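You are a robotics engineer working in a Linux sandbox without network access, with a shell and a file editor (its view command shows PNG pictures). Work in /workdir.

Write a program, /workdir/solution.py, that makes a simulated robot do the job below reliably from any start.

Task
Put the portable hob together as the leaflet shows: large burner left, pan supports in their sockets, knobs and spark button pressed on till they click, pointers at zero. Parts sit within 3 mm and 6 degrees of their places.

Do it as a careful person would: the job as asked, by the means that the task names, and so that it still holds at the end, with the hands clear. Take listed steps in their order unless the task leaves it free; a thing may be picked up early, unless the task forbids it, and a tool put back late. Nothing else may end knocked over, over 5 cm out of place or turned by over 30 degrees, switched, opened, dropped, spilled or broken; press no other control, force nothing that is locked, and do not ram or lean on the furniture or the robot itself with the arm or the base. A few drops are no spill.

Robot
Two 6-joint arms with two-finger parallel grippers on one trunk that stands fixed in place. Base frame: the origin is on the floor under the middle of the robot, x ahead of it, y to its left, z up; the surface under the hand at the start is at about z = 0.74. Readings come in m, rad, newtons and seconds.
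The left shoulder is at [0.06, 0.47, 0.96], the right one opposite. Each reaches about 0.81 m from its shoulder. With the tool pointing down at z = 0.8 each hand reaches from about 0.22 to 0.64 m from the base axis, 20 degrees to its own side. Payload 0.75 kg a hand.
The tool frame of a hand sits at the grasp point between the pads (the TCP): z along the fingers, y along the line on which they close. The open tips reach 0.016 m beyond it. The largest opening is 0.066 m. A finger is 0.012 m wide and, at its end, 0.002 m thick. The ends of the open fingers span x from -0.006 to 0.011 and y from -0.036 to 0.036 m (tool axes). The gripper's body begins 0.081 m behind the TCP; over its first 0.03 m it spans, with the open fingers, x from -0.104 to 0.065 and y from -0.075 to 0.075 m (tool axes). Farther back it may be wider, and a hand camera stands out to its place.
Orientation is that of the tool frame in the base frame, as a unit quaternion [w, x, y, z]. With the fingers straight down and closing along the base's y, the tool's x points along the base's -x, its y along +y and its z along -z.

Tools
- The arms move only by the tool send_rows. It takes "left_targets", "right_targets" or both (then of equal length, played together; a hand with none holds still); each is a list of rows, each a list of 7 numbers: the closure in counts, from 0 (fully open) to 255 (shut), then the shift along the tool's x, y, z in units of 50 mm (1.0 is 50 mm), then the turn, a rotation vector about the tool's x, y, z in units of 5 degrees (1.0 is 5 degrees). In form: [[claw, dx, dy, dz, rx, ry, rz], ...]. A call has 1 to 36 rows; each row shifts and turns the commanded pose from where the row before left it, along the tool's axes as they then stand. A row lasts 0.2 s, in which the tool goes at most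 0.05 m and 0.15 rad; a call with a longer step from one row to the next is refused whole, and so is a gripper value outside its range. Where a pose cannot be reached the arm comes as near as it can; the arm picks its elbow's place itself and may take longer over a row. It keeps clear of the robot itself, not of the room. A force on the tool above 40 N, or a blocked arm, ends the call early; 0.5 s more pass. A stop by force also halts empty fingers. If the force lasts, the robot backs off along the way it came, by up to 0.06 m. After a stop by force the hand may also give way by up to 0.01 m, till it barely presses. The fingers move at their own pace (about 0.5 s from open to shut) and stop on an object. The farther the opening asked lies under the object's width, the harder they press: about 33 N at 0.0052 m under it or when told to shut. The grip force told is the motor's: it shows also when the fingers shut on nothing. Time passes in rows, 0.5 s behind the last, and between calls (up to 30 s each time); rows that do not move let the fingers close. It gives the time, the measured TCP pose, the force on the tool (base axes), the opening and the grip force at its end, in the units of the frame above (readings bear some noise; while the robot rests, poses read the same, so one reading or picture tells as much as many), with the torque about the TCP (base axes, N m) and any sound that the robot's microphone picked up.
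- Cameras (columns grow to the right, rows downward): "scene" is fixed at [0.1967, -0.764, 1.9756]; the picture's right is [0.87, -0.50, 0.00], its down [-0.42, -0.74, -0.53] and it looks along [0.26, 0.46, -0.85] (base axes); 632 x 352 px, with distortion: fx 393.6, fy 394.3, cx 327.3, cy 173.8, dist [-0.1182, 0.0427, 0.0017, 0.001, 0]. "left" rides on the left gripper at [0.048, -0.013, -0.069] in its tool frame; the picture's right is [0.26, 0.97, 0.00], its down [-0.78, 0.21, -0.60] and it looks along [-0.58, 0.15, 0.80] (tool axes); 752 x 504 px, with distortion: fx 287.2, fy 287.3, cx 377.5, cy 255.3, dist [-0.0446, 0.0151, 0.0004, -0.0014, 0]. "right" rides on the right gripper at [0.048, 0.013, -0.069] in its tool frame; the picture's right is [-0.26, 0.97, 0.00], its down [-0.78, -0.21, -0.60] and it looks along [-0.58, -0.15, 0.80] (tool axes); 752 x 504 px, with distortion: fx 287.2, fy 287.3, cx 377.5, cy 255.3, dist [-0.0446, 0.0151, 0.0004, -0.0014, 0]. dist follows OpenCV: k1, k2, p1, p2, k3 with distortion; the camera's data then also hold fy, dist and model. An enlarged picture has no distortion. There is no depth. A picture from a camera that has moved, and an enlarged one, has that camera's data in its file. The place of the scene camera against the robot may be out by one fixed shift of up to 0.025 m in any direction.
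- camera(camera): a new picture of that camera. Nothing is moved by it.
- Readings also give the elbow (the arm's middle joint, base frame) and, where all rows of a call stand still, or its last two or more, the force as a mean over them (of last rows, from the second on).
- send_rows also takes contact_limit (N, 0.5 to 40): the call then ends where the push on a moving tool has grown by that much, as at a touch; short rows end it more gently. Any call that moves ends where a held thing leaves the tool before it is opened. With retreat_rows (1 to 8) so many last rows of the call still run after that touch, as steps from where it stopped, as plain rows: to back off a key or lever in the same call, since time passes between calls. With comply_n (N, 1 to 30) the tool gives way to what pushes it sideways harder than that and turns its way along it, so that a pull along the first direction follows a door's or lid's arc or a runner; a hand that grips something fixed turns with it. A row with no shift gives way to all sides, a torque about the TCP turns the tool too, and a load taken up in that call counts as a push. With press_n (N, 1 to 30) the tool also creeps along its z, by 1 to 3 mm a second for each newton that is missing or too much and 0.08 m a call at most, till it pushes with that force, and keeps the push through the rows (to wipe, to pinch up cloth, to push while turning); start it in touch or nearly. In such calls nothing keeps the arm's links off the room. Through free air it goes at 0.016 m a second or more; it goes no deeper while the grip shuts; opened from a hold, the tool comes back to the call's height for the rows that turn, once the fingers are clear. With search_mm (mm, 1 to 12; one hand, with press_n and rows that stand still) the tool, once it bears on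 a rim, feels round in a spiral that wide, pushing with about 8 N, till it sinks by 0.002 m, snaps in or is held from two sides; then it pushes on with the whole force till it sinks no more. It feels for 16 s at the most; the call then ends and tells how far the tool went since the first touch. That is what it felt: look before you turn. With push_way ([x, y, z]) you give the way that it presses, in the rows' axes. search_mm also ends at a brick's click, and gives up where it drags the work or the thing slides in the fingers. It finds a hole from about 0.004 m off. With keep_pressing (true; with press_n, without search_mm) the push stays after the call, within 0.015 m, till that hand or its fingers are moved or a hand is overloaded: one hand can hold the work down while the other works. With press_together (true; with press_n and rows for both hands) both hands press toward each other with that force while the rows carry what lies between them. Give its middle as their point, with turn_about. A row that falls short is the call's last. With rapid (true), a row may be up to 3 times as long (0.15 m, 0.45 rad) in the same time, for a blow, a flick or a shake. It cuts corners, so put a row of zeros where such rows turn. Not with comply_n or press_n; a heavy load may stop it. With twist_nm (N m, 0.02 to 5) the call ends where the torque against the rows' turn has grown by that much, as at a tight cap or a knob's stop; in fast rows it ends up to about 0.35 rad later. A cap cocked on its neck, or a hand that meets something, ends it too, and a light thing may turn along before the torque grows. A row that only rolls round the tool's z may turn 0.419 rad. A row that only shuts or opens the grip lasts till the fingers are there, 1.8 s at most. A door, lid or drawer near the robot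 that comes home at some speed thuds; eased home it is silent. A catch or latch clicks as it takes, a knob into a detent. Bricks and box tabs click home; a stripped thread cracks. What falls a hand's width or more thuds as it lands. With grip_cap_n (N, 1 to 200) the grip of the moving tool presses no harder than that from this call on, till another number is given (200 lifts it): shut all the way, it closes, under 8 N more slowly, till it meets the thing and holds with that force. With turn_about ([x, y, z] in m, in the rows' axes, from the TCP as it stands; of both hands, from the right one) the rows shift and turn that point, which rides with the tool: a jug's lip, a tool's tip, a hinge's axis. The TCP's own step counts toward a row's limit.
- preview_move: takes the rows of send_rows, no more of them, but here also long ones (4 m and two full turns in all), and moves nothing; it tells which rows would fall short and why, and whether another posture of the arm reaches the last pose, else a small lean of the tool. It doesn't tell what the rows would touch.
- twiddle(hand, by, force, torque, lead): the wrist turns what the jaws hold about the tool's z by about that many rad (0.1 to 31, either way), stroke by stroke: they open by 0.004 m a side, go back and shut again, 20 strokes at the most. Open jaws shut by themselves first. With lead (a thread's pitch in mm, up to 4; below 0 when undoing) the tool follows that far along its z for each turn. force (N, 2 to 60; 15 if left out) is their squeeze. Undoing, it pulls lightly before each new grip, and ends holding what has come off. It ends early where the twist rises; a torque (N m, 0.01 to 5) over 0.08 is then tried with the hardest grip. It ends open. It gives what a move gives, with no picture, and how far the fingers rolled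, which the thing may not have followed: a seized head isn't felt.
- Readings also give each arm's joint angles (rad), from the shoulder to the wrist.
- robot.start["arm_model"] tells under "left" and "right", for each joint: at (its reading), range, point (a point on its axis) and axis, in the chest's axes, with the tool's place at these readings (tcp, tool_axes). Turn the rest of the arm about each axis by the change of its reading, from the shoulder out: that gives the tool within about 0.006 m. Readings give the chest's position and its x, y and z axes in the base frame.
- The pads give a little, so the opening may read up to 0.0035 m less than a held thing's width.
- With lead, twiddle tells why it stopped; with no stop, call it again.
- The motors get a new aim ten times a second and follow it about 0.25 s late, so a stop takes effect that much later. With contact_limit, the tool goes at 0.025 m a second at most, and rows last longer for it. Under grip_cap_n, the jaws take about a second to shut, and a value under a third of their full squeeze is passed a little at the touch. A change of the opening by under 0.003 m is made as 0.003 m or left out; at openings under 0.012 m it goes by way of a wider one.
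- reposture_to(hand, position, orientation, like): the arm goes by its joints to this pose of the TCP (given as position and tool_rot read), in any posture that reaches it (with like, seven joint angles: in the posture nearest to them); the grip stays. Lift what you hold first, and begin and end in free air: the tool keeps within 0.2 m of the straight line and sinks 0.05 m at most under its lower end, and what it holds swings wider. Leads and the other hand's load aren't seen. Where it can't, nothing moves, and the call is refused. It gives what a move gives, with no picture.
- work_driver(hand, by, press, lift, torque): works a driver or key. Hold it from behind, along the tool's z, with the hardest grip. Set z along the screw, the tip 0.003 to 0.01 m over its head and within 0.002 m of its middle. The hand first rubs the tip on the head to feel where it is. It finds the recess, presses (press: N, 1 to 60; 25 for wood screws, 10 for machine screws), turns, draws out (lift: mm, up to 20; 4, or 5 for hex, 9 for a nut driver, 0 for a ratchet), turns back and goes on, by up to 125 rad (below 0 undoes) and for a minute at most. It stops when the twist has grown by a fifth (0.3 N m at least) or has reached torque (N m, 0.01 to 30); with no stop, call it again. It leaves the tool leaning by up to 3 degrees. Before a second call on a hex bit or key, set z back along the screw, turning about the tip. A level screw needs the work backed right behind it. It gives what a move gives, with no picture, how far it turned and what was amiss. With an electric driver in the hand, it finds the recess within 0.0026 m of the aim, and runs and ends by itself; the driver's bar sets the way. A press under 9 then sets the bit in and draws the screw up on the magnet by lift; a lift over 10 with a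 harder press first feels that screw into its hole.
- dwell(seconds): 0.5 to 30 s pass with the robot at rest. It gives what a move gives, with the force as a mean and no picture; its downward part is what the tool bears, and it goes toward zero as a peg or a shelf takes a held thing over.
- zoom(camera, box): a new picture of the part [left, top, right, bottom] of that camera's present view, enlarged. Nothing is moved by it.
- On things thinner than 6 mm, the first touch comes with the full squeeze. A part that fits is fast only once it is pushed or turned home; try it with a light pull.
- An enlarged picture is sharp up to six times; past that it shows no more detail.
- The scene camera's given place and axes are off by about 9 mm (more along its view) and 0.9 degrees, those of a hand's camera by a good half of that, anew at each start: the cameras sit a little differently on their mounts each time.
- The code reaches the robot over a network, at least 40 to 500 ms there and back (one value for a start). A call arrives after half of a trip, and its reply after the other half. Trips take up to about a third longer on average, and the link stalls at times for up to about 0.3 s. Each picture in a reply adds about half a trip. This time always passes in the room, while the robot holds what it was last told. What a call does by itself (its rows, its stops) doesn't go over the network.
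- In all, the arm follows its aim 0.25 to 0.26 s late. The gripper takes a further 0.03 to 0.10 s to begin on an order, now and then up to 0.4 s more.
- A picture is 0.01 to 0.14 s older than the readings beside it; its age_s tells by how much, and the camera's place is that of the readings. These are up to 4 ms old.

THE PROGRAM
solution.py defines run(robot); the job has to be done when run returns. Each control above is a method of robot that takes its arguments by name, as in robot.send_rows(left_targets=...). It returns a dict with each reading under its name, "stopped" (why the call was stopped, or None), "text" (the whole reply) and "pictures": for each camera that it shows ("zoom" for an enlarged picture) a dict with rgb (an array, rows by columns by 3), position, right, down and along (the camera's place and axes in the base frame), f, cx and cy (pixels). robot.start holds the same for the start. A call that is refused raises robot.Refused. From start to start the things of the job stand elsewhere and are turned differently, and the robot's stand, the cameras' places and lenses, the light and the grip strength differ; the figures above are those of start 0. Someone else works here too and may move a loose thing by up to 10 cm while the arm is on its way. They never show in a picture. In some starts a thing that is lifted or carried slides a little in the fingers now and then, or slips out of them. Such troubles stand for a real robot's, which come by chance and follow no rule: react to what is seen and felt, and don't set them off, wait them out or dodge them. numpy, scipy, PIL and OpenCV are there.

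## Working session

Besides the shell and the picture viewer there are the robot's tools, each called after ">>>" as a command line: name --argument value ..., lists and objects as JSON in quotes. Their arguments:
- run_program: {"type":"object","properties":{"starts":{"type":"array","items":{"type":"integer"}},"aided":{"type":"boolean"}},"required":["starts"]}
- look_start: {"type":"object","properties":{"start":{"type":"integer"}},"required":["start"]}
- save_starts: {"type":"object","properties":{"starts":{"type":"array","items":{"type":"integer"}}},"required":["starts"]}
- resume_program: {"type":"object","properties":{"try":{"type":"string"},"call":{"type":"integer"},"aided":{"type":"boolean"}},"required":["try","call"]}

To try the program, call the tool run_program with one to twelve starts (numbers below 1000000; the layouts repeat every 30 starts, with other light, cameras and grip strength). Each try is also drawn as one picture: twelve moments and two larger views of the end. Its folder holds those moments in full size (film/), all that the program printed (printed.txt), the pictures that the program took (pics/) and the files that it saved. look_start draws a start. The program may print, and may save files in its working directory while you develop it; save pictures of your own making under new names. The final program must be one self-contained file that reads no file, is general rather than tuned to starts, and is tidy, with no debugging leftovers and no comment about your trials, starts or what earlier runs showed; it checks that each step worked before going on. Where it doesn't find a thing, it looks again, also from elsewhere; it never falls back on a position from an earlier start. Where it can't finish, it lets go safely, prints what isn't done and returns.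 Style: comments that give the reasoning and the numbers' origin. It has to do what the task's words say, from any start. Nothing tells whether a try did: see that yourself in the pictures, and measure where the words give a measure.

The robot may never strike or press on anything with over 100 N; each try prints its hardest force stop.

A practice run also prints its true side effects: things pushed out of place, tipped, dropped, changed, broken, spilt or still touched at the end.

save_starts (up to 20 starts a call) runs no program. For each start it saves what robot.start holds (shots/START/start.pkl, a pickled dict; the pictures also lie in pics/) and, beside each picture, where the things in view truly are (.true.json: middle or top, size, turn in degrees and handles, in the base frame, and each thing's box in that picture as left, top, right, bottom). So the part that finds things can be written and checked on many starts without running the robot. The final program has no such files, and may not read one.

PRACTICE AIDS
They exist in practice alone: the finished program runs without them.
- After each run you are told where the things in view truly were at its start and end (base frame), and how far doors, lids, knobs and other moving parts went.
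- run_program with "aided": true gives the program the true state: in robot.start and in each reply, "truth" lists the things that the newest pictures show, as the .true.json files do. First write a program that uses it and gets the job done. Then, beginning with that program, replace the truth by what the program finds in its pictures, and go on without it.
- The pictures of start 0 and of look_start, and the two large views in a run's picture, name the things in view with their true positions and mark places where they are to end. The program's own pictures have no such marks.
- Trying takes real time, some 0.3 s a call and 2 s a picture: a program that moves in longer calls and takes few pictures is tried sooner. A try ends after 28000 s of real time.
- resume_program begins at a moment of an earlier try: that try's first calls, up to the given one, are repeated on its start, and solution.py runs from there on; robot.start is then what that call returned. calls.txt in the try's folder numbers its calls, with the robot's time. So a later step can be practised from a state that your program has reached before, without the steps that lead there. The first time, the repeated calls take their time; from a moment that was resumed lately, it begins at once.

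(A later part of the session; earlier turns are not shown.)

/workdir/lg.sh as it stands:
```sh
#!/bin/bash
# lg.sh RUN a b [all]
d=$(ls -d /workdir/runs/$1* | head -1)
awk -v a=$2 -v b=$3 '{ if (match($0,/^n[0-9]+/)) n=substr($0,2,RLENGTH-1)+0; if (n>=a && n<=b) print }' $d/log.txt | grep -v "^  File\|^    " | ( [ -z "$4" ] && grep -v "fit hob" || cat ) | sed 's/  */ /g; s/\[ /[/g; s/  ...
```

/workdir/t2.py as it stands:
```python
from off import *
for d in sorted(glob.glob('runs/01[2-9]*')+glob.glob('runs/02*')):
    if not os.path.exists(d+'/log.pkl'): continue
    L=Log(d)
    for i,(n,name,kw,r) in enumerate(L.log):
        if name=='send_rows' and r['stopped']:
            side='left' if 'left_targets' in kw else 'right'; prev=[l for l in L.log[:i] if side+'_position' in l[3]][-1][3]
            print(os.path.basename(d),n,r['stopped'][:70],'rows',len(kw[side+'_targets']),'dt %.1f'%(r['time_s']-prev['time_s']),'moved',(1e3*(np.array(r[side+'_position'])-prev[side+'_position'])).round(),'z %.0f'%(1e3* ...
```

>>> run_program --starts '[30,31,32,33,34,35,36,37,38,41,42,43]' --aided true

```text
start 30: the program ran to its end; ended at 819 s after 397 calls; force stops 0; side effects: none; picture: runs/021_start30/film.png
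truly, at the start (base frame, m): portable hob middle [0.561, -0.105, 0.776], turned -87.0 degrees; drip liner middle [0.457, 0.29, 0.755], turned -89.0 degrees; large burner head middle [0.575, 0.168, 0.765], turned -89.0 degrees; large flame ring middle [0.567, -0.358, 0.756], turned -90.0 degrees; large burner cap middle [0.479, -0.358, 0.754], turned -90.0 degrees; pan support middle [0.442, -0.482, 0.779], turned -90.0 degrees; drip liner middle [0.617, 0.294, 0.755], turned -89.0 degrees; small burner head middle [0.66, 0.17, 0.765], turned -89.0 degrees; small flame ring middle [0.402, -0.358, 0.756], turned -90.0 degrees; small burner cap middle [0.649, -0.358, 0.754], turned -90.0 degrees; pan support middle [0.612, -0.482, 0.779], turned -90.0 degrees; hob knob middle [0.5, 0.161, 0.761], turned -64.0 degrees; hob knob middle [0.405, 0.159, 0.761], turned -129.0 degrees; spark button middle [0.452, 0.2, 0.757], turned -179.0 degrees; drip liner board middle [0.538, 0.247, 0.752], turned -89.0 degrees
truly, at the end (base frame, m): portable hob middle [0.561, -0.105, 0.776], turned -87.0 degrees; drip liner middle [0.583, -0.014, 0.804], turned -171.0 degrees; large burner head middle [0.583, -0.014, 0.814], turned -54.0 degrees; large flame ring middle [0.583, -0.015, 0.833], turned -118.0 degrees; large burner cap middle [0.584, -0.014, 0.842], turned 148.0 degrees; pan support middle [0.591, -0.193, 0.828], turned -177.0 degrees; drip liner middle [0.592, -0.194, 0.804], turned -71.0 degrees; small burner head middle [0.592, -0.194, 0.814], turned -97.0 degrees; small flame ring middle [0.591, -0.194, 0.833], turned -17.0 degrees; small burner cap middle [0.591, -0.195, 0.842], turned -76.0 degrees; pan support middle [0.582, -0.014, 0.828], turned -87.0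 degrees; hob knob middle [0.471, -0.199, 0.812], turned -88.0 degrees; hob knob middle [0.463, -0.02, 0.812], turned -87.0 degrees; spark button middle [0.467, -0.109, 0.808], turned -122.0 degrees; pan support board middle [0.527, -0.44, 0.744], turned -90.0 degrees; drip liner board middle [0.538, 0.247, 0.752], turned -89.0 degrees
calls 397 cpu 130

start 31: the program ran to its end; ended at 903 s after 404 calls; force stops 0; side effects: none; picture: runs/021_start31/film.png
truly, at the start (base frame, m): portable hob middle [0.526, -0.107, 0.776], turned -92.0 degrees; drip liner middle [0.468, 0.318, 0.755], turned -90.0 degrees; large burner head middle [0.584, 0.194, 0.765], turned -90.0 degrees; large flame ring middle [0.567, -0.358, 0.756], turned -90.0 degrees; large burner cap middle [0.479, -0.358, 0.754], turned -90.0 degrees; pan support middle [0.442, -0.482, 0.779], turned -90.0 degrees; drip liner middle [0.628, 0.319, 0.755], turned -90.0 degrees; small burner head middle [0.669, 0.194, 0.765], turned -90.0 degrees; small flame ring middle [0.402, -0.358, 0.756], turned -90.0 degrees; small burner cap middle [0.649, -0.358, 0.754], turned -90.0 degrees; pan support middle [0.612, -0.482, 0.779], turned -90.0 degrees; hob knob middle [0.509, 0.188, 0.761], turned -65.0 degrees; hob knob middle [0.414, 0.188, 0.761], turned -130.0 degrees; spark button middle [0.461, 0.228, 0.757], turned -180.0 degrees; drip liner board middle [0.548, 0.274, 0.752], turned -90.0 degrees; pan support board middle [0.527, -0.44, 0.744], turned -90.0 degrees
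truly, at the end (base frame, m): portable hob middle [0.526, -0.107, 0.776], turned -92.0 degrees; drip liner middle [0.549, -0.197, 0.804], turned -49.0 degrees; large burner head middle [0.555, -0.018, 0.814], turned -57.0 degrees; large flame ring middle [0.555, -0.019, 0.833], turned -113.0 degrees; large burner cap middle [0.556, -0.018, 0.842], turned 129.0 degrees; pan support middle [0.548, -0.198, 0.828], turned -2.0 degrees; drip liner middle [0.556, -0.018, 0.804], turned -94.0 degrees; small burner head middle [0.549, -0.197, 0.814], turned -142.0 degrees; small flame ring middle [0.549, -0.197, 0.833], turned -22.0 degrees; small burner cap middle [0.55, -0.197, 0.842], turned -88.0 degrees; pan support middle [0.555, -0.017, 0.828], turned -2.0 degrees; hob knob middle [0.435, -0.013, 0.812], turned -91.0 degrees; hob knob middle [0.429, -0.193, 0.812], turned -92.0 degrees; spark button middle [0.432, -0.103, 0.808], turned -137.0 degrees; pan support board middle [0.527, -0.44, 0.744], turned -90.0 degrees; drip liner board middle [0.548, 0.274, 0.752], turned -90.0 degrees
calls 404 cpu 141

start 32: the program ran to its end; ended at 921 s after 411 calls; force stops 0; side effects: none; picture: runs/021_start32/film.png
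truly, at the start (base frame, m): portable hob middle [0.558, -0.109, 0.776], turned -89.0 degrees; drip liner middle [0.459, 0.292, 0.755], turned -86.0 degrees; large burner head middle [0.582, 0.175, 0.765], turned -86.0 degrees; large flame ring middle [0.567, -0.358, 0.756], turned -90.0 degrees; large burner cap middle [0.479, -0.358, 0.754], turned -90.0 degrees; pan support middle [0.442, -0.482, 0.779], turned -90.0 degrees; drip liner middle [0.619, 0.302, 0.755], turned -86.0 degrees; small burner head middle [0.667, 0.18, 0.765], turned -86.0 degrees; small flame ring middle [0.402, -0.358, 0.756], turned -90.0 degrees; small burner cap middle [0.649, -0.358, 0.754], turned -90.0 degrees; pan support middle [0.612, -0.482, 0.779], turned -90.0 degrees; hob knob middle [0.507, 0.165, 0.761], turned -61.0 degrees; hob knob middle [0.412, 0.159, 0.761], turned -126.0 degrees; spark button middle [0.457, 0.202, 0.757], turned -176.0 degrees; drip liner board middle [0.542, 0.252, 0.752], turned -86.0 degrees
truly, at the end (base frame, m): portable hob middle [0.558, -0.109, 0.776], turned -89.0 degrees; drip liner middle [0.587, -0.199, 0.804], turned -35.0 degrees; large burner head middle [0.583, -0.019, 0.814], turned -54.0 degrees; large flame ring middle [0.583, -0.019, 0.833], turned -41.0 degrees; large burner cap middle [0.583, -0.018, 0.842], turned 152.0 degrees; pan support middle [0.585, -0.199, 0.828], turned -89.0 degrees; drip liner middle [0.584, -0.018, 0.804], turned -84.0 degrees; small burner head middle [0.586, -0.199, 0.814], turned -99.0 degrees; small flame ring middle [0.585, -0.198, 0.833], turned 176.0 degrees; small burner cap middle [0.586, -0.198, 0.842], turned -68.0 degrees; pan support middle [0.584, -0.018, 0.828], turned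 -89.0 degrees; hob knob middle [0.466, -0.2, 0.812], turned -89.0 degrees; hob knob middle [0.463, -0.02, 0.812], turned -89.0 degrees; spark button middle [0.464, -0.11, 0.808], turned -120.0 degrees; pan support board middle [0.527, -0.44, 0.744], turned -90.0 degrees; drip liner board middle [0.541, 0.253, 0.752], turned -86.0 degrees
calls 411 cpu 133

start 33: the program ran to its end; ended at 825 s after 388 calls; force stops 0; side effects: none; picture: runs/021_start33/film.png
truly, at the start (base frame, m): portable hob middle [0.572, -0.106, 0.776], turned -88.0 degrees; drip liner middle [0.472, 0.306, 0.755], turned -87.0 degrees; large burner head middle [0.593, 0.187, 0.765], turned -87.0 degrees; large flame ring middle [0.567, -0.358, 0.756], turned -90.0 degrees; large burner cap middle [0.479, -0.358, 0.754], turned -90.0 degrees; pan support middle [0.442, -0.482, 0.779], turned -90.0 degrees; drip liner middle [0.632, 0.314, 0.755], turned -87.0 degrees; small burner head middle [0.678, 0.191, 0.765], turned -87.0 degrees; small flame ring middle [0.402, -0.358, 0.756], turned -90.0 degrees; small burner cap middle [0.649, -0.358, 0.754], turned -90.0 degrees; pan support middle [0.612, -0.482, 0.779], turned -90.0 degrees; hob knob middle [0.519, 0.179, 0.761], turned -62.0 degrees; hob knob middle [0.424, 0.174, 0.761], turned -127.0 degrees; spark button middle [0.469, 0.216, 0.757], turned -177.0 degrees; drip liner board middle [0.554, 0.265, 0.752], turned -87.0 degrees; pan support board middle [0.527, -0.44, 0.744], turned -90.0 degrees
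truly, at the end (base frame, m): portable hob middle [0.572, -0.106, 0.776], turned -88.0 degrees; drip liner middle [0.602, -0.195, 0.804], turned -44.0 degrees; large burner head middle [0.594, -0.016, 0.814], turned -55.0 degrees; large flame ring middle [0.595, -0.016, 0.833], turned -118.0 degrees; large burner cap middle [0.595, -0.015, 0.842], turned -144.0 degrees; pan support middle [0.601, -0.196, 0.828], turned -178.0 degrees; drip liner middle [0.594, -0.016, 0.804], turned -80.0 degrees; small burner head middle [0.601, -0.195, 0.814], turned -94.0 degrees; small flame ring middle [0.601, -0.196, 0.833], turned -3.0 degrees; small burner cap middle [0.601, -0.195, 0.842], turned -58.0 degrees; pan support middle [0.594, -0.016, 0.828], turned -88.0 degrees; hob knob middle [0.481, -0.2, 0.812], turned -87.0 degrees; hob knob middle [0.475, -0.02, 0.812], turned -88.0 degrees; spark button middle [0.478, -0.11, 0.808], turned -126.0 degrees; pan support board middle [0.527, -0.44, 0.744], turned -90.0 degrees; drip liner board middle [0.554, 0.266, 0.752], turned -87.0 degrees
calls 388 cpu 126

start 34: the program ran to its end; ended at 1819 s after 628 calls; force stops 0; side effects: none; picture: runs/021_start34/film.png
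truly, at the start (base frame, m): portable hob middle [0.542, -0.109, 0.776], turned -88.0 degrees; drip liner middle [0.455, 0.279, 0.755], turned -81.0 degrees; large burner head middle [0.588, 0.173, 0.765], turned -81.0 degrees; large flame ring middle [0.567, -0.358, 0.756], turned -90.0 degrees; large burner cap middle [0.479, -0.358, 0.754], turned -90.0 degrees; pan support middle [0.442, -0.482, 0.779], turned -90.0 degrees; drip liner middle [0.613, 0.304, 0.755], turned -81.0 degrees; small burner head middle [0.672, 0.187, 0.765], turned -81.0 degrees; small flame ring middle [0.402, -0.358, 0.756], turned -90.0 degrees; small burner cap middle [0.649, -0.358, 0.754], turned -90.0 degrees; pan support middle [0.612, -0.482, 0.779], turned -90.0 degrees; hob knob middle [0.515, 0.157, 0.761], turned -56.0 degrees; hob knob middle [0.421, 0.142, 0.761], turned -121.0 degrees; spark button middle [0.462, 0.189, 0.757], turned -171.0 degrees; drip liner board middle [0.541, 0.247, 0.752], turned -81.0 degrees
truly, at the end (base frame, m): portable hob middle [0.542, -0.109, 0.776], turned -88.0 degrees; drip liner middle [0.572, -0.198, 0.804], turned -78.0 degrees; large burner head middle [0.588, 0.173, 0.765], turned -81.0 degrees; large flame ring middle [0.567, -0.358, 0.756], turned -90.0 degrees; large burner cap middle [0.479, -0.358, 0.754], turned -90.0 degrees; pan support middle [0.442, -0.482, 0.779], turned -90.0 degrees; drip liner middle [0.565, -0.018, 0.804], turned -84.0 degrees; small burner head middle [0.56, -0.013, 0.822], turned -118.0 degrees; small flame ring middle [0.402, -0.358, 0.756], turned -90.0 degrees; small burner cap middle [0.649, -0.358, 0.754], turned -90.0 degrees; pan support middle [0.612, -0.482, 0.779], turned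 -90.0 degrees; hob knob middle [0.515, 0.157, 0.761], turned -56.0 degrees; hob knob middle [0.421, 0.142, 0.761], turned -121.0 degrees; spark button middle [0.462, 0.189, 0.757], turned -171.0 degrees; pan support board middle [0.527, -0.44, 0.744], turned -90.0 degrees; drip liner board middle [0.541, 0.247, 0.752], turned -81.0 degrees
calls 628 cpu 309

start 35: the program ran to its end; ended at 592 s after 261 calls; force stops 0; side effects: none; picture: runs/021_start35/film.png
truly, at the start (base frame, m): portable hob middle [0.561, -0.11, 0.776], turned -90.0 degrees; drip liner middle [0.481, 0.301, 0.755], turned -96.0 degrees; large burner head middle [0.584, 0.165, 0.765], turned -96.0 degrees; large flame ring middle [0.568, -0.36, 0.756], turned -91.0 degrees; large burner cap middle [0.48, -0.359, 0.754], turned -91.0 degrees; pan support middle [0.441, -0.483, 0.779], turned -91.0 degrees; drip liner middle [0.641, 0.285, 0.755], turned -96.0 degrees; small burner head middle [0.668, 0.157, 0.765], turned -96.0 degrees; small flame ring middle [0.403, -0.358, 0.756], turned -91.0 degrees; small burner cap middle [0.65, -0.361, 0.754], turned -91.0 degrees; pan support middle [0.611, -0.485, 0.779], turned -91.0 degrees; hob knob middle [0.509, 0.167, 0.761], turned -71.0 degrees; hob knob middle [0.414, 0.177, 0.761], turned -136.0 degrees; spark button middle [0.465, 0.212, 0.757], turned 174.0 degrees; drip liner board middle [0.557, 0.248, 0.752], turned -96.0 degrees
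truly, at the end (base frame, m): portable hob middle [0.561, -0.11, 0.776], turned -90.0 degrees; drip liner middle [0.587, -0.199, 0.804], turned -46.0 degrees; large burner head middle [0.584, 0.165, 0.765], turned -96.0 degrees; large flame ring middle [0.568, -0.36, 0.756], turned -91.0 degrees; large burner cap middle [0.48, -0.359, 0.754], turned -91.0 degrees; pan support middle [0.441, -0.483, 0.779], turned -91.0 degrees; drip liner middle [0.587, -0.02, 0.804], turned -96.0 degrees; small burner head middle [0.585, -0.205, 0.822], turned -79.0 degrees; small flame ring middle [0.403, -0.358, 0.756], turned -91.0 degrees; small burner cap middle [0.65, -0.361, 0.754], turned -91.0 degrees; pan support middle [0.611, -0.485, 0.779], turned -91.0 degrees; hob knob middle [0.509, 0.167, 0.761], turned -71.0 degrees; hob knob middle [0.414, 0.176, 0.761], turned -136.0 degrees; spark button middle [0.465, 0.212, 0.757], turned 174.0 degrees; pan support board middle [0.527, -0.442, 0.744], turned -91.0 degrees; drip liner board middle [0.557, 0.248, 0.752], turned -96.0 degrees
calls 261 cpu 125

start 36: the program ran to its end; ended at 811 s after 397 calls; force stops 0; side effects: none; picture: runs/021_start36/film.png
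truly, at the start (base frame, m): portable hob middle [0.558, -0.103, 0.776], turned -92.0 degrees; drip liner middle [0.467, 0.304, 0.755], turned -98.0 degrees; large burner head middle [0.564, 0.164, 0.765], turned -98.0 degrees; large flame ring middle [0.567, -0.358, 0.756], turned -90.0 degrees; large burner cap middle [0.479, -0.358, 0.754], turned -90.0 degrees; pan support middle [0.442, -0.482, 0.779], turned -90.0 degrees; drip liner middle [0.626, 0.282, 0.755], turned -98.0 degrees; small burner head middle [0.649, 0.153, 0.765], turned -98.0 degrees; small flame ring middle [0.402, -0.358, 0.756], turned -90.0 degrees; small burner cap middle [0.649, -0.358, 0.754], turned -90.0 degrees; pan support middle [0.612, -0.482, 0.779], turned -90.0 degrees; hob knob middle [0.489, 0.17, 0.761], turned -73.0 degrees; hob knob middle [0.395, 0.183, 0.761], turned -138.0 degrees; spark button middle [0.448, 0.216, 0.757], turned 172.0 degrees; drip liner board middle [0.541, 0.248, 0.752], turned -98.0 degrees; pan support board middle [0.527, -0.44, 0.744], turned -90.0 degrees
truly, at the end (base frame, m): portable hob middle [0.558, -0.102, 0.776], turned -92.0 degrees; drip liner middle [0.588, -0.013, 0.804], turned -63.0 degrees; large burner head middle [0.588, -0.013, 0.814], turned -52.0 degrees; large flame ring middle [0.588, -0.013, 0.833], turned -115.0 degrees; large burner cap middle [0.588, -0.013, 0.842], turned -146.0 degrees; pan support middle [0.581, -0.193, 0.828], turned 178.0 degrees; drip liner middle [0.583, -0.193, 0.804], turned -128.0 degrees; small burner head middle [0.582, -0.193, 0.814], turned -99.0 degrees; small flame ring middle [0.582, -0.193, 0.833], turned 163.0 degrees; small burner cap middle [0.583, -0.192, 0.842],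 turned -76.0 degrees; pan support middle [0.587, -0.014, 0.828], turned -92.0 degrees; hob knob middle [0.462, -0.19, 0.812], turned -91.0 degrees; hob knob middle [0.467, -0.01, 0.812], turned -92.0 degrees; spark button middle [0.464, -0.1, 0.808], turned -131.0 degrees; pan support board middle [0.527, -0.44, 0.744], turned -90.0 degrees; drip liner board middle [0.541, 0.248, 0.752], turned -98.0 degrees
calls 397 cpu 135

start 37: the program ran to its end; ended at 926 s after 404 calls; force stops 0; side effects: none; picture: runs/021_start37/film.png
truly, at the start (base frame, m): portable hob middle [0.52, -0.106, 0.776], turned -88.0 degrees; drip liner middle [0.478, 0.318, 0.755], turned -91.0 degrees; large burner head middle [0.59, 0.191, 0.765], turned -91.0 degrees; large flame ring middle [0.553, -0.362, 0.756], turned -92.0 degrees; large burner cap middle [0.465, -0.359, 0.754], turned -92.0 degrees; pan support middle [0.424, -0.482, 0.779], turned -92.0 degrees; drip liner middle [0.638, 0.315, 0.755], turned -91.0 degrees; small burner head middle [0.675, 0.189, 0.765], turned -91.0 degrees; small flame ring middle [0.388, -0.356, 0.756], turned -92.0 degrees; small burner cap middle [0.635, -0.364, 0.754], turned -92.0 degrees; pan support middle [0.594, -0.487, 0.779], turned -92.0 degrees; hob knob middle [0.515, 0.187, 0.761], turned -66.0 degrees; hob knob middle [0.42, 0.189, 0.761], turned -131.0 degrees; spark button middle [0.469, 0.228, 0.757], turned 179.0 degrees; drip liner board middle [0.557, 0.271, 0.752], turned -91.0 degrees
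truly, at the end (base frame, m): portable hob middle [0.52, -0.106, 0.776], turned -88.0 degrees; drip liner middle [0.55, -0.194, 0.804], turned -70.0 degrees; large burner head middle [0.543, -0.015, 0.814], turned -98.0 degrees; large flame ring middle [0.543, -0.015, 0.833], turned -115.0 degrees; large burner cap middle [0.544, -0.014, 0.842], turned -145.0 degrees; pan support middle [0.55, -0.195, 0.828], turned 2.0 degrees; drip liner middle [0.543, -0.014, 0.804], turned -98.0 degrees; small burner head middle [0.55, -0.194, 0.814], turned -114.0 degrees; small flame ring middle [0.55, -0.193, 0.833], turned 175.0 degrees; small burner cap middle [0.551, -0.193, 0.842], turned -94.0 degrees; pan support middle [0.543, -0.015, 0.828], turned -88.0 degrees; hob knob middle [0.423, -0.02, 0.812], turned -88.0 degrees; hob knob middle [0.43, -0.2, 0.812], turned -87.0 degrees; spark button middle [0.427, -0.11, 0.808], turned -133.0 degrees; pan support board middle [0.51, -0.442, 0.744], turned -92.0 degrees; drip liner board middle [0.557, 0.271, 0.752], turned -91.0 degrees
calls 404 cpu 131

start 38: the program ran to its end; ended at 844 s after 396 calls; force stops 0; side effects: none; picture: runs/021_start38/film.png
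truly, at the start (base frame, m): portable hob middle [0.566, -0.105, 0.776], turned -90.0 degrees; drip liner middle [0.472, 0.287, 0.755], turned -91.0 degrees; large burner head middle [0.585, 0.16, 0.765], turned -91.0 degrees; large flame ring middle [0.544, -0.359, 0.756], turned -87.0 degrees; large burner cap middle [0.457, -0.363, 0.754], turned -87.0 degrees; pan support middle [0.425, -0.488, 0.779], turned -87.0 degrees; drip liner middle [0.632, 0.284, 0.755], turned -91.0 degrees; small burner head middle [0.67, 0.159, 0.765], turned -91.0 degrees; small flame ring middle [0.38, -0.366, 0.756], turned -87.0 degrees; small burner cap middle [0.626, -0.355, 0.754], turned -87.0 degrees; pan support middle [0.595, -0.481, 0.779], turned -87.0 degrees; hob knob middle [0.51, 0.156, 0.761], turned -66.0 degrees; hob knob middle [0.415, 0.158, 0.761], turned -131.0 degrees; spark button middle [0.463, 0.197, 0.757], turned 179.0 degrees; drip liner board middle [0.551, 0.241, 0.752], turned -91.0 degrees
truly, at the end (base frame, m): portable hob middle [0.566, -0.105, 0.776], turned -90.0 degrees; drip liner middle [0.592, -0.194, 0.804], turned -53.0 degrees; large burner head middle [0.592, -0.015, 0.814], turned -57.0 degrees; large flame ring middle [0.593, -0.015, 0.833], turned -113.0 degrees; large burner cap middle [0.593, -0.014, 0.842], turned -145.0 degrees; pan support middle [0.591, -0.195, 0.828], turned 180.0 degrees; drip liner middle [0.592, -0.015, 0.804], turned -86.0 degrees; small burner head middle [0.591, -0.196, 0.814], turned -134.0 degrees; small flame ring middle [0.591, -0.196, 0.833], turned -3.0 degrees; small burner cap middle [0.591, -0.195, 0.842], turned -57.0 degrees; pan support middle [0.593, -0.015, 0.828], turned -90.0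 degrees; hob knob middle [0.471, -0.195, 0.812], turned -90.0 degrees; hob knob middle [0.472, -0.015, 0.812], turned -90.0 degrees; spark button middle [0.472, -0.105, 0.808], turned -129.0 degrees; pan support board middle [0.508, -0.442, 0.744], turned -87.0 degrees; drip liner board middle [0.551, 0.241, 0.752], turned -91.0 degrees
calls 396 cpu 132

start 41: the program ran to its end; ended at 1028 s after 422 calls; force stops 0; side effects: none; picture: runs/021_start41/film.png
truly, at the start (base frame, m): portable hob middle [0.554, -0.102, 0.776], turned -90.0 degrees; drip liner middle [0.475, 0.327, 0.755], turned -98.0 degrees; large burner head middle [0.571, 0.186, 0.765], turned -98.0 degrees; large flame ring middle [0.57, -0.351, 0.756], turned -91.0 degrees; large burner cap middle [0.482, -0.349, 0.754], turned -91.0 degrees; pan support middle [0.442, -0.472, 0.779], turned -91.0 degrees; drip liner middle [0.634, 0.303, 0.755], turned -98.0 degrees; small burner head middle [0.655, 0.173, 0.765], turned -98.0 degrees; small flame ring middle [0.405, -0.347, 0.756], turned -91.0 degrees; small burner cap middle [0.652, -0.353, 0.754], turned -91.0 degrees; pan support middle [0.612, -0.476, 0.779], turned -91.0 degrees; hob knob middle [0.496, 0.192, 0.761], turned -73.0 degrees; hob knob middle [0.402, 0.206, 0.761], turned -138.0 degrees; spark button middle [0.455, 0.239, 0.757], turned 172.0 degrees; drip liner board middle [0.548, 0.27, 0.752], turned -98.0 degrees
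truly, at the end (base frame, m): portable hob middle [0.554, -0.102, 0.776], turned -90.0 degrees; drip liner middle [0.581, -0.192, 0.804], turned -62.0 degrees; large burner head middle [0.581, -0.011, 0.814], turned -58.0 degrees; large flame ring middle [0.581, -0.011, 0.833], turned -117.0 degrees; large burner cap middle [0.582, -0.011, 0.842], turned -132.0 degrees; pan support middle [0.581, -0.012, 0.828], turned 180.0 degrees; drip liner middle [0.581, -0.012, 0.804], turned -105.0 degrees; small burner head middle [0.581, -0.192, 0.814], turned -99.0 degrees; small flame ring middle [0.58, -0.192, 0.833], turned -163.0 degrees; small burner cap middle [0.58, -0.193, 0.842], turned -64.0 degrees; pan support middle [0.581, -0.191, 0.828], turned -90.0 degrees; hob knob middle [0.461, -0.192, 0.812], turned -90.0 degrees; hob knob middle [0.46, -0.012, 0.812], turned -89.0 degrees; spark button middle [0.46, -0.102, 0.808], turned -135.0 degrees; pan support board middle [0.528, -0.432, 0.744], turned -91.0 degrees; drip liner board middle [0.548, 0.27, 0.752], turned -98.0 degrees
calls 422 cpu 159

start 42: the program ran to its end; ended at 2042 s after 709 calls; force stops 0; side effects: none; picture: runs/021_start42/film.png
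truly, at the start (base frame, m): portable hob middle [0.547, -0.105, 0.776], turned -90.0 degrees; drip liner middle [0.484, 0.303, 0.755], turned -92.0 degrees; large burner head middle [0.594, 0.174, 0.765], turned -92.0 degrees; large flame ring middle [0.567, -0.358, 0.756], turned -90.0 degrees; large burner cap middle [0.479, -0.358, 0.754], turned -90.0 degrees; pan support middle [0.442, -0.482, 0.779], turned -90.0 degrees; drip liner middle [0.644, 0.297, 0.755], turned -92.0 degrees; small burner head middle [0.679, 0.17, 0.765], turned -92.0 degrees; small flame ring middle [0.402, -0.358, 0.756], turned -90.0 degrees; small burner cap middle [0.649, -0.358, 0.754], turned -90.0 degrees; pan support middle [0.612, -0.482, 0.779], turned -90.0 degrees; hob knob middle [0.519, 0.172, 0.761], turned -67.0 degrees; hob knob middle [0.424, 0.175, 0.761], turned -132.0 degrees; spark button middle [0.473, 0.214, 0.757], turned 178.0 degrees; drip liner board middle [0.563, 0.255, 0.752], turned -92.0 degrees
truly, at the end (base frame, m): portable hob middle [0.547, -0.105, 0.776], turned -90.0 degrees; drip liner middle [0.573, -0.195, 0.804], turned -42.0 degrees; large burner head middle [0.594, 0.174, 0.765], turned -92.0 degrees; large flame ring middle [0.567, -0.358, 0.756], turned -90.0 degrees; large burner cap middle [0.479, -0.358, 0.754], turned -90.0 degrees; pan support middle [0.442, -0.482, 0.779], turned -90.0 degrees; drip liner middle [0.572, -0.016, 0.804], turned -88.0 degrees; small burner head middle [0.683, 0.173, 0.773], turned -84.0 degrees; small flame ring middle [0.402, -0.358, 0.756], turned -90.0 degrees; small burner cap middle [0.649, -0.358, 0.754], turned -90.0 degrees; pan support middle [0.612, -0.482, 0.779], turned -90.0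 degrees; hob knob middle [0.519, 0.172, 0.761], turned -67.0 degrees; hob knob middle [0.424, 0.175, 0.761], turned -132.0 degrees; spark button middle [0.473, 0.214, 0.757], turned 178.0 degrees; pan support board middle [0.527, -0.44, 0.744], turned -90.0 degrees; drip liner board middle [0.563, 0.255, 0.752], turned -92.0 degrees
calls 709 cpu 364

start 43: the program ran to its end; ended at 895 s after 395 calls; force stops 0; side effects: none; picture: runs/021_start43/film.png
truly, at the start (base frame, m): portable hob middle [0.501, -0.152, 0.776], turned -92.0 degrees; drip liner middle [0.434, 0.258, 0.755], turned -93.0 degrees; large burner head middle [0.542, 0.128, 0.765], turned -93.0 degrees; large flame ring middle [0.517, -0.408, 0.756], turned -90.0 degrees; large burner cap middle [0.429, -0.408, 0.754], turned -90.0 degrees; pan support middle [0.392, -0.532, 0.779], turned -90.0 degrees; drip liner middle [0.593, 0.25, 0.755], turned -93.0 degrees; small burner head middle [0.627, 0.123, 0.765], turned -93.0 degrees; small flame ring middle [0.352, -0.408, 0.756], turned -90.0 degrees; small burner cap middle [0.599, -0.408, 0.754], turned -90.0 degrees; pan support middle [0.562, -0.532, 0.779], turned -90.0 degrees; hob knob middle [0.467, 0.126, 0.761], turned -68.0 degrees; hob knob middle [0.372, 0.131, 0.761], turned -133.0 degrees; spark button middle [0.422, 0.169, 0.757], turned 177.0 degrees; drip liner board middle [0.511, 0.209, 0.752], turned -93.0 degrees; pan support board middle [0.477, -0.49, 0.744], turned -90.0 degrees
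truly, at the end (base frame, m): portable hob middle [0.5, -0.152, 0.776], turned -92.0 degrees; drip liner middle [0.523, -0.242, 0.804], turned -161.0 degrees; large burner head middle [0.53, -0.062, 0.814], turned -60.0 degrees; large flame ring middle [0.529, -0.063, 0.833], turned -82.0 degrees; large burner cap middle [0.53, -0.063, 0.842], turned -7.0 degrees; pan support middle [0.523, -0.243, 0.828], turned -2.0 degrees; drip liner middle [0.53, -0.063, 0.804], turned -134.0 degrees; small burner head middle [0.523, -0.243, 0.814], turned -145.0 degrees; small flame ring middle [0.522, -0.243, 0.833], turned -152.0 degrees; small burner cap middle [0.522, -0.243, 0.842], turned -71.0 degrees; pan support middle [0.529, -0.063, 0.828], turned -92.0 degrees; hob knob middle [0.403, -0.238, 0.812], turned -92.0 degrees; hob knob middle [0.41, -0.058, 0.812], turned -94.0 degrees; spark button middle [0.407, -0.148, 0.808], turned -131.0 degrees; pan support board middle [0.477, -0.49, 0.744], turned -90.0 degrees; drip liner board middle [0.511, 0.209, 0.752], turned -93.0 degrees
calls 395 cpu 135
```

```bash
cd /workdir; python judge.py 021 | cut -c1-150; for s in 34 35 42; do echo == $s; grep -n ": \|  call" runs/021_start$s/log.txt | cut -c1-220 | head -8; done
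```

```text
021_start30 OK   dl 0.2 dl 0.7 lbh 0.2 sbh 0.7 lfr 0.9 sfr 0.4 lbc 0.9 sbc 1.1 ps 1.2 ps 1.0 hk 0.5 hk 0.6 sb 0.6
021_start31 OK   dl 0.6 dl 0.6 lbh 0.5 sbh 0.6 lfr 1.4 sfr 0.6 lbc 0.6 sbc 1.3 ps 0.8 ps 0.9 hk 0.6/y1 hk 0.2 sb 0.3
021_start32 OK   dl 1.0 dl 1.3 lbh 0.5 sbh 0.5 lfr 0.5 sfr 0.9 lbc 0.6 sbc 0.6 ps 1.0 ps 0.9 hk 0.4 hk 0.4 sb 0.6
021_start33 OK   dl 0.7 dl 1.0 lbh 0.7 sbh 0.6 lfr 0.5 sfr 0.5 lbc 0.8 sbc 0.6 ps 0.7 ps 0.5 hk 0.3 hk 0.3 sb 0.0
021_start34 FAIL dl 0.5 dl 0.4 !!large bur !!sbh 185.1/z+8 !!large fla !!small fla !!large bur !!small bur !!pan suppo !!pan suppo !!hob knob !!hob kn
021_start35 FAIL dl 0.2 dl 0.8 !!large bur !!sbh 5.6/z+8 !!large fla !!small fla !!large bur !!small bur !!pan suppo !!pan suppo !!hob knob !!hob knob
021_start36 OK   dl 0.6 dl 0.8 lbh 0.6 sbh 0.2 lfr 0.6 sfr 0.2 lbc 0.6 sbc 1.4 ps 0.9 ps 1.2 hk 0.5 hk 0.4 sb 0.9
021_start37 OK   dl 0.6 dl 0.4 lbh 0.5 sbh 0.4 lfr 0.5 sfr 1.4 lbc 1.4 sbc 1.6 ps 0.5 ps 0.7 hk 0.5 hk 0.7 sb 0.7
021_start38 OK   dl 0.4 dl 1.4 lbh 0.4 sbh 0.9 lfr 0.8 sfr 0.9 lbc 1.4 sbc 0.5 ps 0.8 ps 0.5 hk 0.4 hk 0.6 sb 0.3
021_start41 OK   dl 0.4 dl 0.4 lbh 0.9 sbh 0.4 lfr 0.9 sfr 0.7 lbc 1.6 sbc 1.4 ps 0.4 ps 0.9 hk 0.6 hk 0.4 sb 0.7
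021_start42 FAIL dl 0.7 dl 0.3 !!large bur !!small bur !!large fla !!small fla !!large bur !!small bur !!pan suppo !!pan suppo !!hob knob !!hob knob !
021_start43 OK   dl 0.3 dl 0.7 lbh 0.8 sbh 0.4 lfr 0.8 sfr 0.9 lbc 0.3 sbc 0.9 ps 0.8 ps 0.4 hk 0.2/y-1 hk 0.1 sb 0.6
== 34
195:  call 144 send_rows stopped in row 5 (right hand): the held thing left the tool; the commanded pose is now the measured one []
196:small burner head: stopped in row 5 (right hand): the held thing left the tool; the commanded pose is now the measured one
227:small burner head: it is not where it was expected
256:small burner head: it is not where it was expected
307:small burner head: it is not where it was expected
358:small burner head: it is not where it was expected
385:small burner head: it is not where it was expected
436:small burner head: it is not where it was expected
== 35
192:  call 135 send_rows stopped in row 7 (right hand): the held thing left the tool; the commanded pose is now the measured one []
193:small burner head: stopped in row 7 (right hand): the held thing left the tool; the commanded pose is now the measured one
207:  call 148 send_rows stopped in row 7 (right hand): the held thing left the tool; the commanded pose is now the measured one []
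208:small burner head: stopped in row 7 (right hand): the held thing left the tool; the commanded pose is now the measured one
222:  call 161 send_rows stopped in row 9 (right hand): the held thing left the tool; the commanded pose is now the measured one []
223:small burner head: stopped in row 9 (right hand): the held thing left the tool; the commanded pose is now the measured one
241:small burner head: it is not where it was expected
259:small burner head: it is not where it was expected
== 42
162:  call 120 send_rows stopped in row 7 (left hand): the held thing left the tool; the commanded pose is now the measured one []
163:small burner head: stopped in row 7 (left hand): the held thing left the tool; the commanded pose is now the measured one
177:small burner head: it is not where it was expected
199:small burner head: it is not where it was expected
223:small burner head: it is not where it was expected
754:Giving up: the small burner head could not be fitted
756:Not fitted: small burner head, large burner head, large flame ring, small flame ring, large burner cap, small burner cap, left pan support, right pan support, right knob, spark button, left knob
```

```bash
cd /workdir && ./lg.sh 021_start35 120 175 | cut -c1-170; python t2.py | grep 021_
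```

```text
n120 t311 held Head22 sup 0.96 n 128 d [0. 0. 0.] [0. 0. -0.]
n120 t311 held vs seat [0.6 0.9 -0.1 -3.1 2.8 15.8]
n121 t314 mv l 2 by [1.6 -2.4 -7.7] err [0.6 -0.2 2.1] dq [-1 -5 5 5 -6 -2] F [0 0 2] w 42.7
n122 t314 held Head22 sup 0.97 n 129 d [-0. -0. -0.] [0. 0. -0.]
n122 t314 held vs seat [-0. -0.3 0.1 -0. 0.7 9.4]
n123 t316 mv l 1 by [-0.5 -0.2 -11.4] err [0.9 -0.1 1.2] dq [0 1 -5 5 1 -4] F [-4 4 3] w 42.7
n124 t316 held Head22 sup 0.96 n 128 d [0. -0. 0.] [-0. 0. 0.]
n124 t316 held vs seat [0. -0.2 0.1 0.6 0.1 0.1]
n125 t319 opening (58,) 57.8 0.0
n126 t321 mv l 1 by [0. -0. 30.5] err [0.3 0.2 6.1] dq [0 -12 7 2 -2 0] F [13 -10 -2] w 57.8
n126 t321 SEATED? small burner head False [180.7 -0.6 0.]
n126 t321 ROUTE small burner head right az 45 lean 31 top -> az 50 lean 31 top [0. -90. 0.5]
n127 t327 mv l 1 by [-264. 449. 167.6] err [1.1 -0.8 2.1] dq [0 2 -9 -3 5 3] F [3 0 1] w 57.8
n128 t333 mv r 1 by [263.2 399.4 -169.4] err [2.7 0.9 -2.2] dq [-1 18 -26 -2 7 -2] F [-11 -9 0] w 58.0
n129 t333 fit Head22 sup 0.99 n 143 d [0.1 -0.1 -0.] [0.6 -0.5 1.1]
n130 t335 mv r 1 by [-2.2 -1.5 -14.7] err [0.4 0.4 0.4] dq [0 1 -4 -1 0 0] F [11 10 -1] w 58.0
n131 t335 fit Head22 sup 0.99 n 142 d [0.1 -0.1 0.] [-0.4 0.3 0.1]
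n132 t338 mv r 1 by [-0.8 -0.1 -16.8] err [-0. -0.4 -1.] dq [-1 2 -3 0 3 2] F [2 2 3] w 58.0
n133 t340 opening (0,) 43.0 25.3
n134 t342 mv r 1 by [0. 0. 28.] err [-0.5 -0.3 0.1] dq [0 0 -2 0 6 0] F [12 10 -3] w 43.0
 call 135 send_rows stopped in row 7 (right hand): the held thing left the tool; the commanded pose is now the measured one []
small burner head: stopped in row 7 (right hand): the held thing left the tool; the commanded pose is now the measured one
n137 t348 opening (58,) 57.8 0.0
n138 t350 mv r 1 by [0. 0. 30.5] err [-0.5 1.1 1.6] dq [0 0 -4 6 7 -8] F [10 4 0] w 57.8
n139 t352 mv r 1 by [-91. -85.8 96.4] err [-0.5 -0.6 -0.] dq [-2 -2 3 4 0 -6] F [7 3 -1] w 65.8
n140 t352 stock [('small burner head', [599.0, -55.0, 797.0], 0)]
n140 t352 SEATED? small burner head False [149.9 -0.5 0.]
n140 t352 ROUTE small burner head right az 60 lean 31 top -> az 65 lean 31 top [0. -90. 0.5]
n141 t357 mv r 1 by [91.7 193.7 -137.5] err [-2.8 -0.9 -1.1] dq [0 -10 22 6 -6 -7] F [-10 -6 1] w 57.8
n142 t357 fit Head22 sup 0.94 n 135 d [0.1 -0.1 -0.] [-0.8 -2.5 2.8]
n143 t359 mv r 1 by [2. -1.6 -14.1] err [0. -0.3 -2.3] dq [-2 3 3 8 -4 -12] F [2 2 2] w 57.8
n144 t359 fit Head22 sup 0.95 n 137 d [0.2 -0.1 -0.] [-0. 1.2 2.5]
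n145 t361 mv r 1 by [-0. 1.5 -11.7] err [0.2 -2.4 -3.3] dq [-4 4 2 2 3 -3] F [-6 -4 1] w 57.8
n146 t364 mv r 2 by [-0.2 2.4 3.3] err [1.3 1.4 1.] dq [-1 4 -7 7 -2 -10] F [2 1 2] w 57.8
n147 t366 opening (0,) 43.0 25.2
 call 148 send_rows stopped in row 7 (right hand): the held thing left the tool; the commanded pose is now the measured one []
small burner head: stopped in row 7 (right hand): the held thing left the tool; the commanded pose is now the measured one
n150 t371 opening (58,) 57.6 0.1
n151 t373 mv r 1 by [0. 0. 30.5] err [0.6 0.8 4.4] dq [0 -1 -12 0 9 2] F [12 8 0] w 57.6
n152 t375 mv r 1 by [-93.5 -74.6 97.9] err [1.9 0.1 3.2] dq [-3 0 -8 6 2 -6] F [7 6 0] w 65.6
n153 t375 stock [('small burner head', [597.0, -55.0, 797.0], 0)]
n153 t375 SEATED? small burner head False [149.7 -0.5 0.]
n153 t375 ROUTE small burner head right az 60 lean 31 top -> az 65 lean 31 top [0. -90. 0.5]
n154 t379 mv r 1 by [86.8 72.8 -140.7] err [-0.6 2.6 -1.7] dq [3 12 -18 1 10 4] F [-10 -6 0] w 57.6
n155 t379 fit Head22 sup 0.96 n 138 d [0.2 -0.1 0.] [-0.9 0.2 3.5]
n156 t382 mv r 1 by [-0.2 -2.3 -12.8] err [-0.2 0.3 1.2] dq [0 3 -11 0 13 0] F [10 6 0] w 57.6
n157 t382 fit Head22 sup 0.94 n 136 d [0.1 -0.1 0.] [0.2 -0.7 -0.4]
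n158 t384 mv r 1 by [0.5 -1. -18.2] err [-0.3 -0.2 -1.4] dq [-1 2 0 4 1 -2] F [2 2 3] w 57.6
n159 t386 opening (0,) 43.2 25.2
n160 t388 mv r 1 by [0. 0. 28.] err [-0.1 0. 1.1] dq [0 0 -4 -1 6 2] F [12 8 -3] w 43.2
 call 161 send_rows stopped in row 9 (right hand): the held thing left the tool; the commanded pose is now the measured one []
small burner head: stopped in row 9 (right hand): the held thing left the tool; the commanded pose is now the measured one
n163 t394 opening (58,) 58.5 0.0
n164 t396 mv r 1 by [0. 0. 30.5] err [-0.1 0.3 0.6] dq [0 0 -3 0 4 2] F [9 3 -2] w 58.5
n165 t399 mv r 1 by [-82.7 -72.6 97.5] err [0.6 -2. -0.5] dq [-6 -2 6 7 -7 -18] F [6 2 0] w 66.0
n166 t399 stock [('small burner head', [589.0, -215.0, 797.0], 0)]
n167 t399 fit Head22 sup 0.07 n 10 d [0. 0. -0.] [2.6 1.4 0.2]
n167 t399 fit Head22 sup 0.45 n 65 d [1.9 -2. 0.] [-2.1 -10.7 5.1]
n168 t403 mv r 1 by [47.6 35.3 -49.8] err [-0.5 0.1 -0.6] dq [1 0 1 -2 0 3] F [-7 -3 -2] w 66.0
n168 t403 GO_OVER right [589. -215. 797.] True
n169 t403 fit Head22 sup 0.08 n 12 d [-0. -0. 0.] [-2.3 1.1 -0.]
n169 t403 fit Head22 sup 0.53 n 76 d [-2.7 0.6 0.] [-2.5 -10.6 -6.3]
n170 t406 mv r 1 by [18.7 7.7 4.9] err [-1.2 0.7 -1.3] dq [1 -2 7 2 -4 -3] F [-9 -4 -2] w 66.0
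n170 t406 GO_OVER right [589. -215. 797.] True
n171 t406 fit Head22 sup 0.24 n 34 d [0. -0. -0.] [-1.8 -2.6 0.1]
n171 t406 fit Head22 sup 0.36 n 52 d [1.2 0.7 0.] [-4. -10.8 -2.]
small burner head: it is not where it was expected
n172 t410 mv r 1 by [-57.9 75.9 58.3] err [-0.4 0.7 2.5] dq [2 1 -9 0 8 -1] F [0 1 -4] w 66.0
n173 t410 stock []
n174 t414 mv r 1 by [58.6 -86.6 -2.5] err [1.3 -0.8 1.2] dq [0 0 -3 -7 -1 0] F [9 3 2] w 66.0
n175 t414 stock [('small burner head', [588.0, -215.0, 797.0], 0)]
021_start34 144 stopped in row 5 (right hand): the held thing left the tool; the comma rows 12 dt 2.2 moved [  9. -42.  13.] z 877 w 42.6 None
021_start35 135 stopped in row 7 (right hand): the held thing left the tool; the comma rows 10 dt 2.7 moved [  10. -138.   18.] z 879 w 43.0 None
021_start35 148 stopped in row 7 (right hand): the held thing left the tool; the comma rows 7 dt 2.6 moved [-0. -1. 30.] z 870 w 43.0 None
021_start35 161 stopped in row 9 (right hand): the held thing left the tool; the comma rows 9 dt 3.0 moved [  -4. -150.   14.] z 878 w 43.2 None
021_start42 120 stopped in row 7 (left hand): the held thing left the tool; the comman rows 7 dt 2.6 moved [ 1. -2. 30.] z 815 w 42.5 None
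```

```bash
cd /workdir && ./lg.sh 021_start34 130 160 | cut -c1-170; echo; ./lg.sh 021_start42 108 135 | cut -c1-170; cat tr.py
```

```text
n130 t330 opening (58,) 57.7 0.0
n131 t332 mv l 1 by [0. -0. 30.5] err [0. 2.3 -4.5] dq [1 6 -2 5 7 -5] F [11 -11 -2] w 57.7
n131 t332 SEATED? small burner head False [180.6 2.1 0.]
n131 t332 ROUTE small burner head right az 39 lean 28 top -> az 3 lean 28 top [0. -90. 0.5]
n133 t342 mv l 2 by [-230.5 429.5 177.9] err [-1.1 -0.6 0.5] dq [-4 -1 -2 2 6 0] F [4 -2 0] w 57.7
n135 t351 mv r 1 by [231.7 413.2 -171.9] err [-0.7 0.2 -1.3] dq [1 1 1 1 0 1] F [-8 -6 1] w 58.0
n136 t351 fit Head22 sup 0.99 n 142 d [0.2 -0. -0.] [-0.1 -0.5 -3.4]
n137 t353 mv r 1 by [0.3 -0.6 -20.1] err [-1.5 0.2 -0.8] dq [1 -5 13 3 -9 -2] F [0 -1 2] w 58.0
n138 t353 fit Head22 sup 0.98 n 141 d [0.2 -0. -0.] [-0.4 0.4 0.5]
n139 t356 mv r 1 by [1.2 0.4 -15.2] err [-0.9 -0.8 -4.6] dq [0 11 -11 1 13 -1] F [-7 -7 1] w 58.0
n140 t358 mv r 2 by [0.9 0.8 4.6] err [1.2 -0.3 4.1] dq [0 -8 4 -6 -3 4] F [2 2 2] w 58.0
n141 t360 mv r 1 by [-1.2 0.3 -4.1] err [0.6 -1.1 -0.7] dq [0 -1 4 -7 -3 6] F [-8 -8 0] w 58.0
n142 t361 opening (0,) 42.7 32.7
n143 t363 mv r 1 by [0. 0. 28.] err [1.3 0.7 0.3] dq [0 7 -15 -2 7 3] F [8 7 -3] w 42.6
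 call 144 send_rows stopped in row 5 (right hand): the held thing left the tool; the commanded pose is now the measured one []
small burner head: stopped in row 5 (right hand): the held thing left the tool; the commanded pose is now the measured one
n146 t368 opening (58,) 58.0 0.1
n147 t371 mv r 1 by [0. 0. 30.5] err [-0.1 -0.3 -2.3] dq [0 8 -10 0 11 2] F [5 5 -2] w 58.0
n148 t373 mv r 1 by [-105.5 -42.9 108.6] err [-1.3 -0.6 -0.8] dq [-1 -7 14 3 -12 2] F [5 6 1] w 66.0
n149 t373 stock []
n150 t378 mv r 1 by [29.6 -10.8 20.5] err [0.5 1.2 -2.] dq [2 5 -3 -2 -2 -2] F [-8 -7 -4] w 66.0
n151 t378 stock []
n152 t383 mv r 1 by [46.5 -2.7 -19.9] err [-0. -0.6 0.6] dq [-1 0 -4 3 5 -2] F [7 8 2] w 66.0
n153 t383 stock []
n155 t397 mv r 1 by [-113.4 47.5 18.7] err [-1.5 -0.7 -0.4] dq [0 -3 5 2 2 -3] F [7 7 2] w 66.0
n156 t397 stock []
n157 t402 mv r 1 by [123.6 -379. -48.6] err [-0.9 -2.3 -1.] dq [-5 -5 12 2 -11 -6] F [8 0 0] w 66.0
n158 t402 stock []
n159 t407 mv r 1 by [48.8 223.1 30.7] err [-1.3 1.3 -2.2] dq [2 2 4 4 0 -4] F [-8 -2 -2] w 66.0
n160 t407 stock []

n108 t271 held Liner57 sup 0.86 n 92 d [0.1 0.1 -0.1] [-0. -0. -0.2]
n108 t271 held vs seat [0.1 0.2 -0.3 -0.9 0.2 7.8]
n109 t274 mv l 1 by [0.2 0.2 -10.] err [0.2 -0.4 2.] dq [1 -1 -6 4 8 -2] F [-1 1 4] w 1.4
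n110 t274 held Liner57 sup 0.85 n 84 d [0.1 -0. 0.] [0.1 -0. -0.1]
n110 t274 held vs seat [-0.1 -0.1 -0.3 -0.8 0.1 0.1]
n111 t277 opening (10.0,) 10.4 0.1
n112 t279 mv l 1 by [-9.2 26.5 30.5] err [1.4 0.3 2.5] dq [2 -2 -4 2 3 0] F [6 -4 -2] w 10.4
n113 t279 fit Liner57 sup 0.83 n 112 d [-0.1 -0.1 0.] [-0.8 -0.1 0.]
n113 t279 fit Liner57 sup 0.83 n 112 d [-0.1 -0.2 -0.] [-0.7 -0.3 -0.1]
n113 t279 SEATED? left drip liner True [0.8 0. 0.]
CHECKPOINT 113
n113 t279 SEATED? small burner head False [381.1 -51.5 0.]
n113 t279 ROUTE small burner head left az -35 lean 34 top -> az -51 lean 34 top [0. 90. 0.5]
n114 t287 mv l 2 by [134.4 110.8 -28.7] err [-0.2 2.3 -4.7] dq [3 8 -5 2 6 -1] F [-5 3 2] w 58.3
n115 t287 fit Head22 sup 0.99 n 143 d [0.1 -0.1 -0.] [-1.4 1.4 1.8]
n116 t289 mv l 1 by [-1.2 -0.8 -11.6] err [1.5 0.4 0.4] dq [-1 4 -9 11 3 -10] F [2 -2 2] w 58.3
n117 t289 fit Head22 sup 0.98 n 141 d [0. -0.1 -0.] [-0. -0.6 1.2]
n118 t291 mv l 1 by [-1.5 -0.9 -15.7] err [0.4 0.4 1.3] dq [-2 -3 2 12 -3 -11] F [2 -1 1] w 58.3
n119 t293 opening (0,) 42.5 32.6
 call 120 send_rows stopped in row 7 (left hand): the held thing left the tool; the commanded pose is now the measured one []
small burner head: stopped in row 7 (left hand): the held thing left the tool; the commanded pose is now the measured one
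n122 t298 opening (58,) 58.0 0.1
n123 t300 mv l 1 by [0. -0. 30.5] err [0.4 0.5 2.1] dq [0 -2 -4 6 6 -4] F [11 -6 -3] w 58.0
n124 t303 mv l 1 by [-77.2 78.5 124.5] err [-1. -1.8 1.7] dq [-5 -8 9 2 -10 -2] F [9 -2 0] w 65.9
n125 t303 stock []
n126 t307 mv l 1 by [4.9 -42.8 -5.] err [0. -0.6 -2.3] dq [-2 -1 8 1 -9 -2] F [-10 4 -3] w 65.9
n127 t307 stock []
n128 t310 mv l 1 by [-30.1 -81.9 40.3] err [-1.9 -0.2 0.] dq [-1 -9 18 -6 -11 4] F [11 -6 2] w 65.9
n129 t310 stock [('small burner head', [579.0, -16.0, 797.0], 0)]
n129 t310 SEATED? small burner head False [190.8 -0.5 0.]
n129 t310 ROUTE small burner head right az 35 lean 31 top -> az -1 lean 31 top [0. -90. 0.5]
n130 t316 mv l 1 by [-255.1 315.4 31.6] err [-0.1 -2.4 -0.4] dq [-7 2 -1 -3 0 -8] F [5 -1 2] w 65.9
n132 t325 mv r 1 by [248.2 405.6 -173.] err [-0.2 3.2 -4.] dq [5 19 -24 -4 8 -1] F [-8 -8 1] w 58.3
n133 t325 fit Head22 sup 0.21 n 24 d [0. -0. -0.] [-2.8 -11. -11.3]
small burner head: it is not where it was expected
n134 t328 mv r 1 by [-106.2 -43.4 149.1] err [-0.3 1.3 1.2] dq [1 4 -12 6 9 -9] F [6 7 0] w 65.9
n135 t328 stock []
"""python tr.py RUN a:b name name.. : truth at pictures"""
import sys
from off import *
L=Log(sys.argv[1]); lo,hi=map(int,sys.argv[2].split(':'))
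for n in sorted(L.file):
    if lo<=n<=hi:
        print(n,' | '.join('%s %s t%s y%d z%s'%(t['name'][:14],[round(1e3*v) for v in t['centre'][:2]],t['tilt'],t['yaw'],[round(1e3*v) for v in t.get('foot_top_z',[])]) for t in L.by[n][3]['truth'] if any(k in t['name'] for k in sys.argv[3:]) and 'board' not in t['name']))
```

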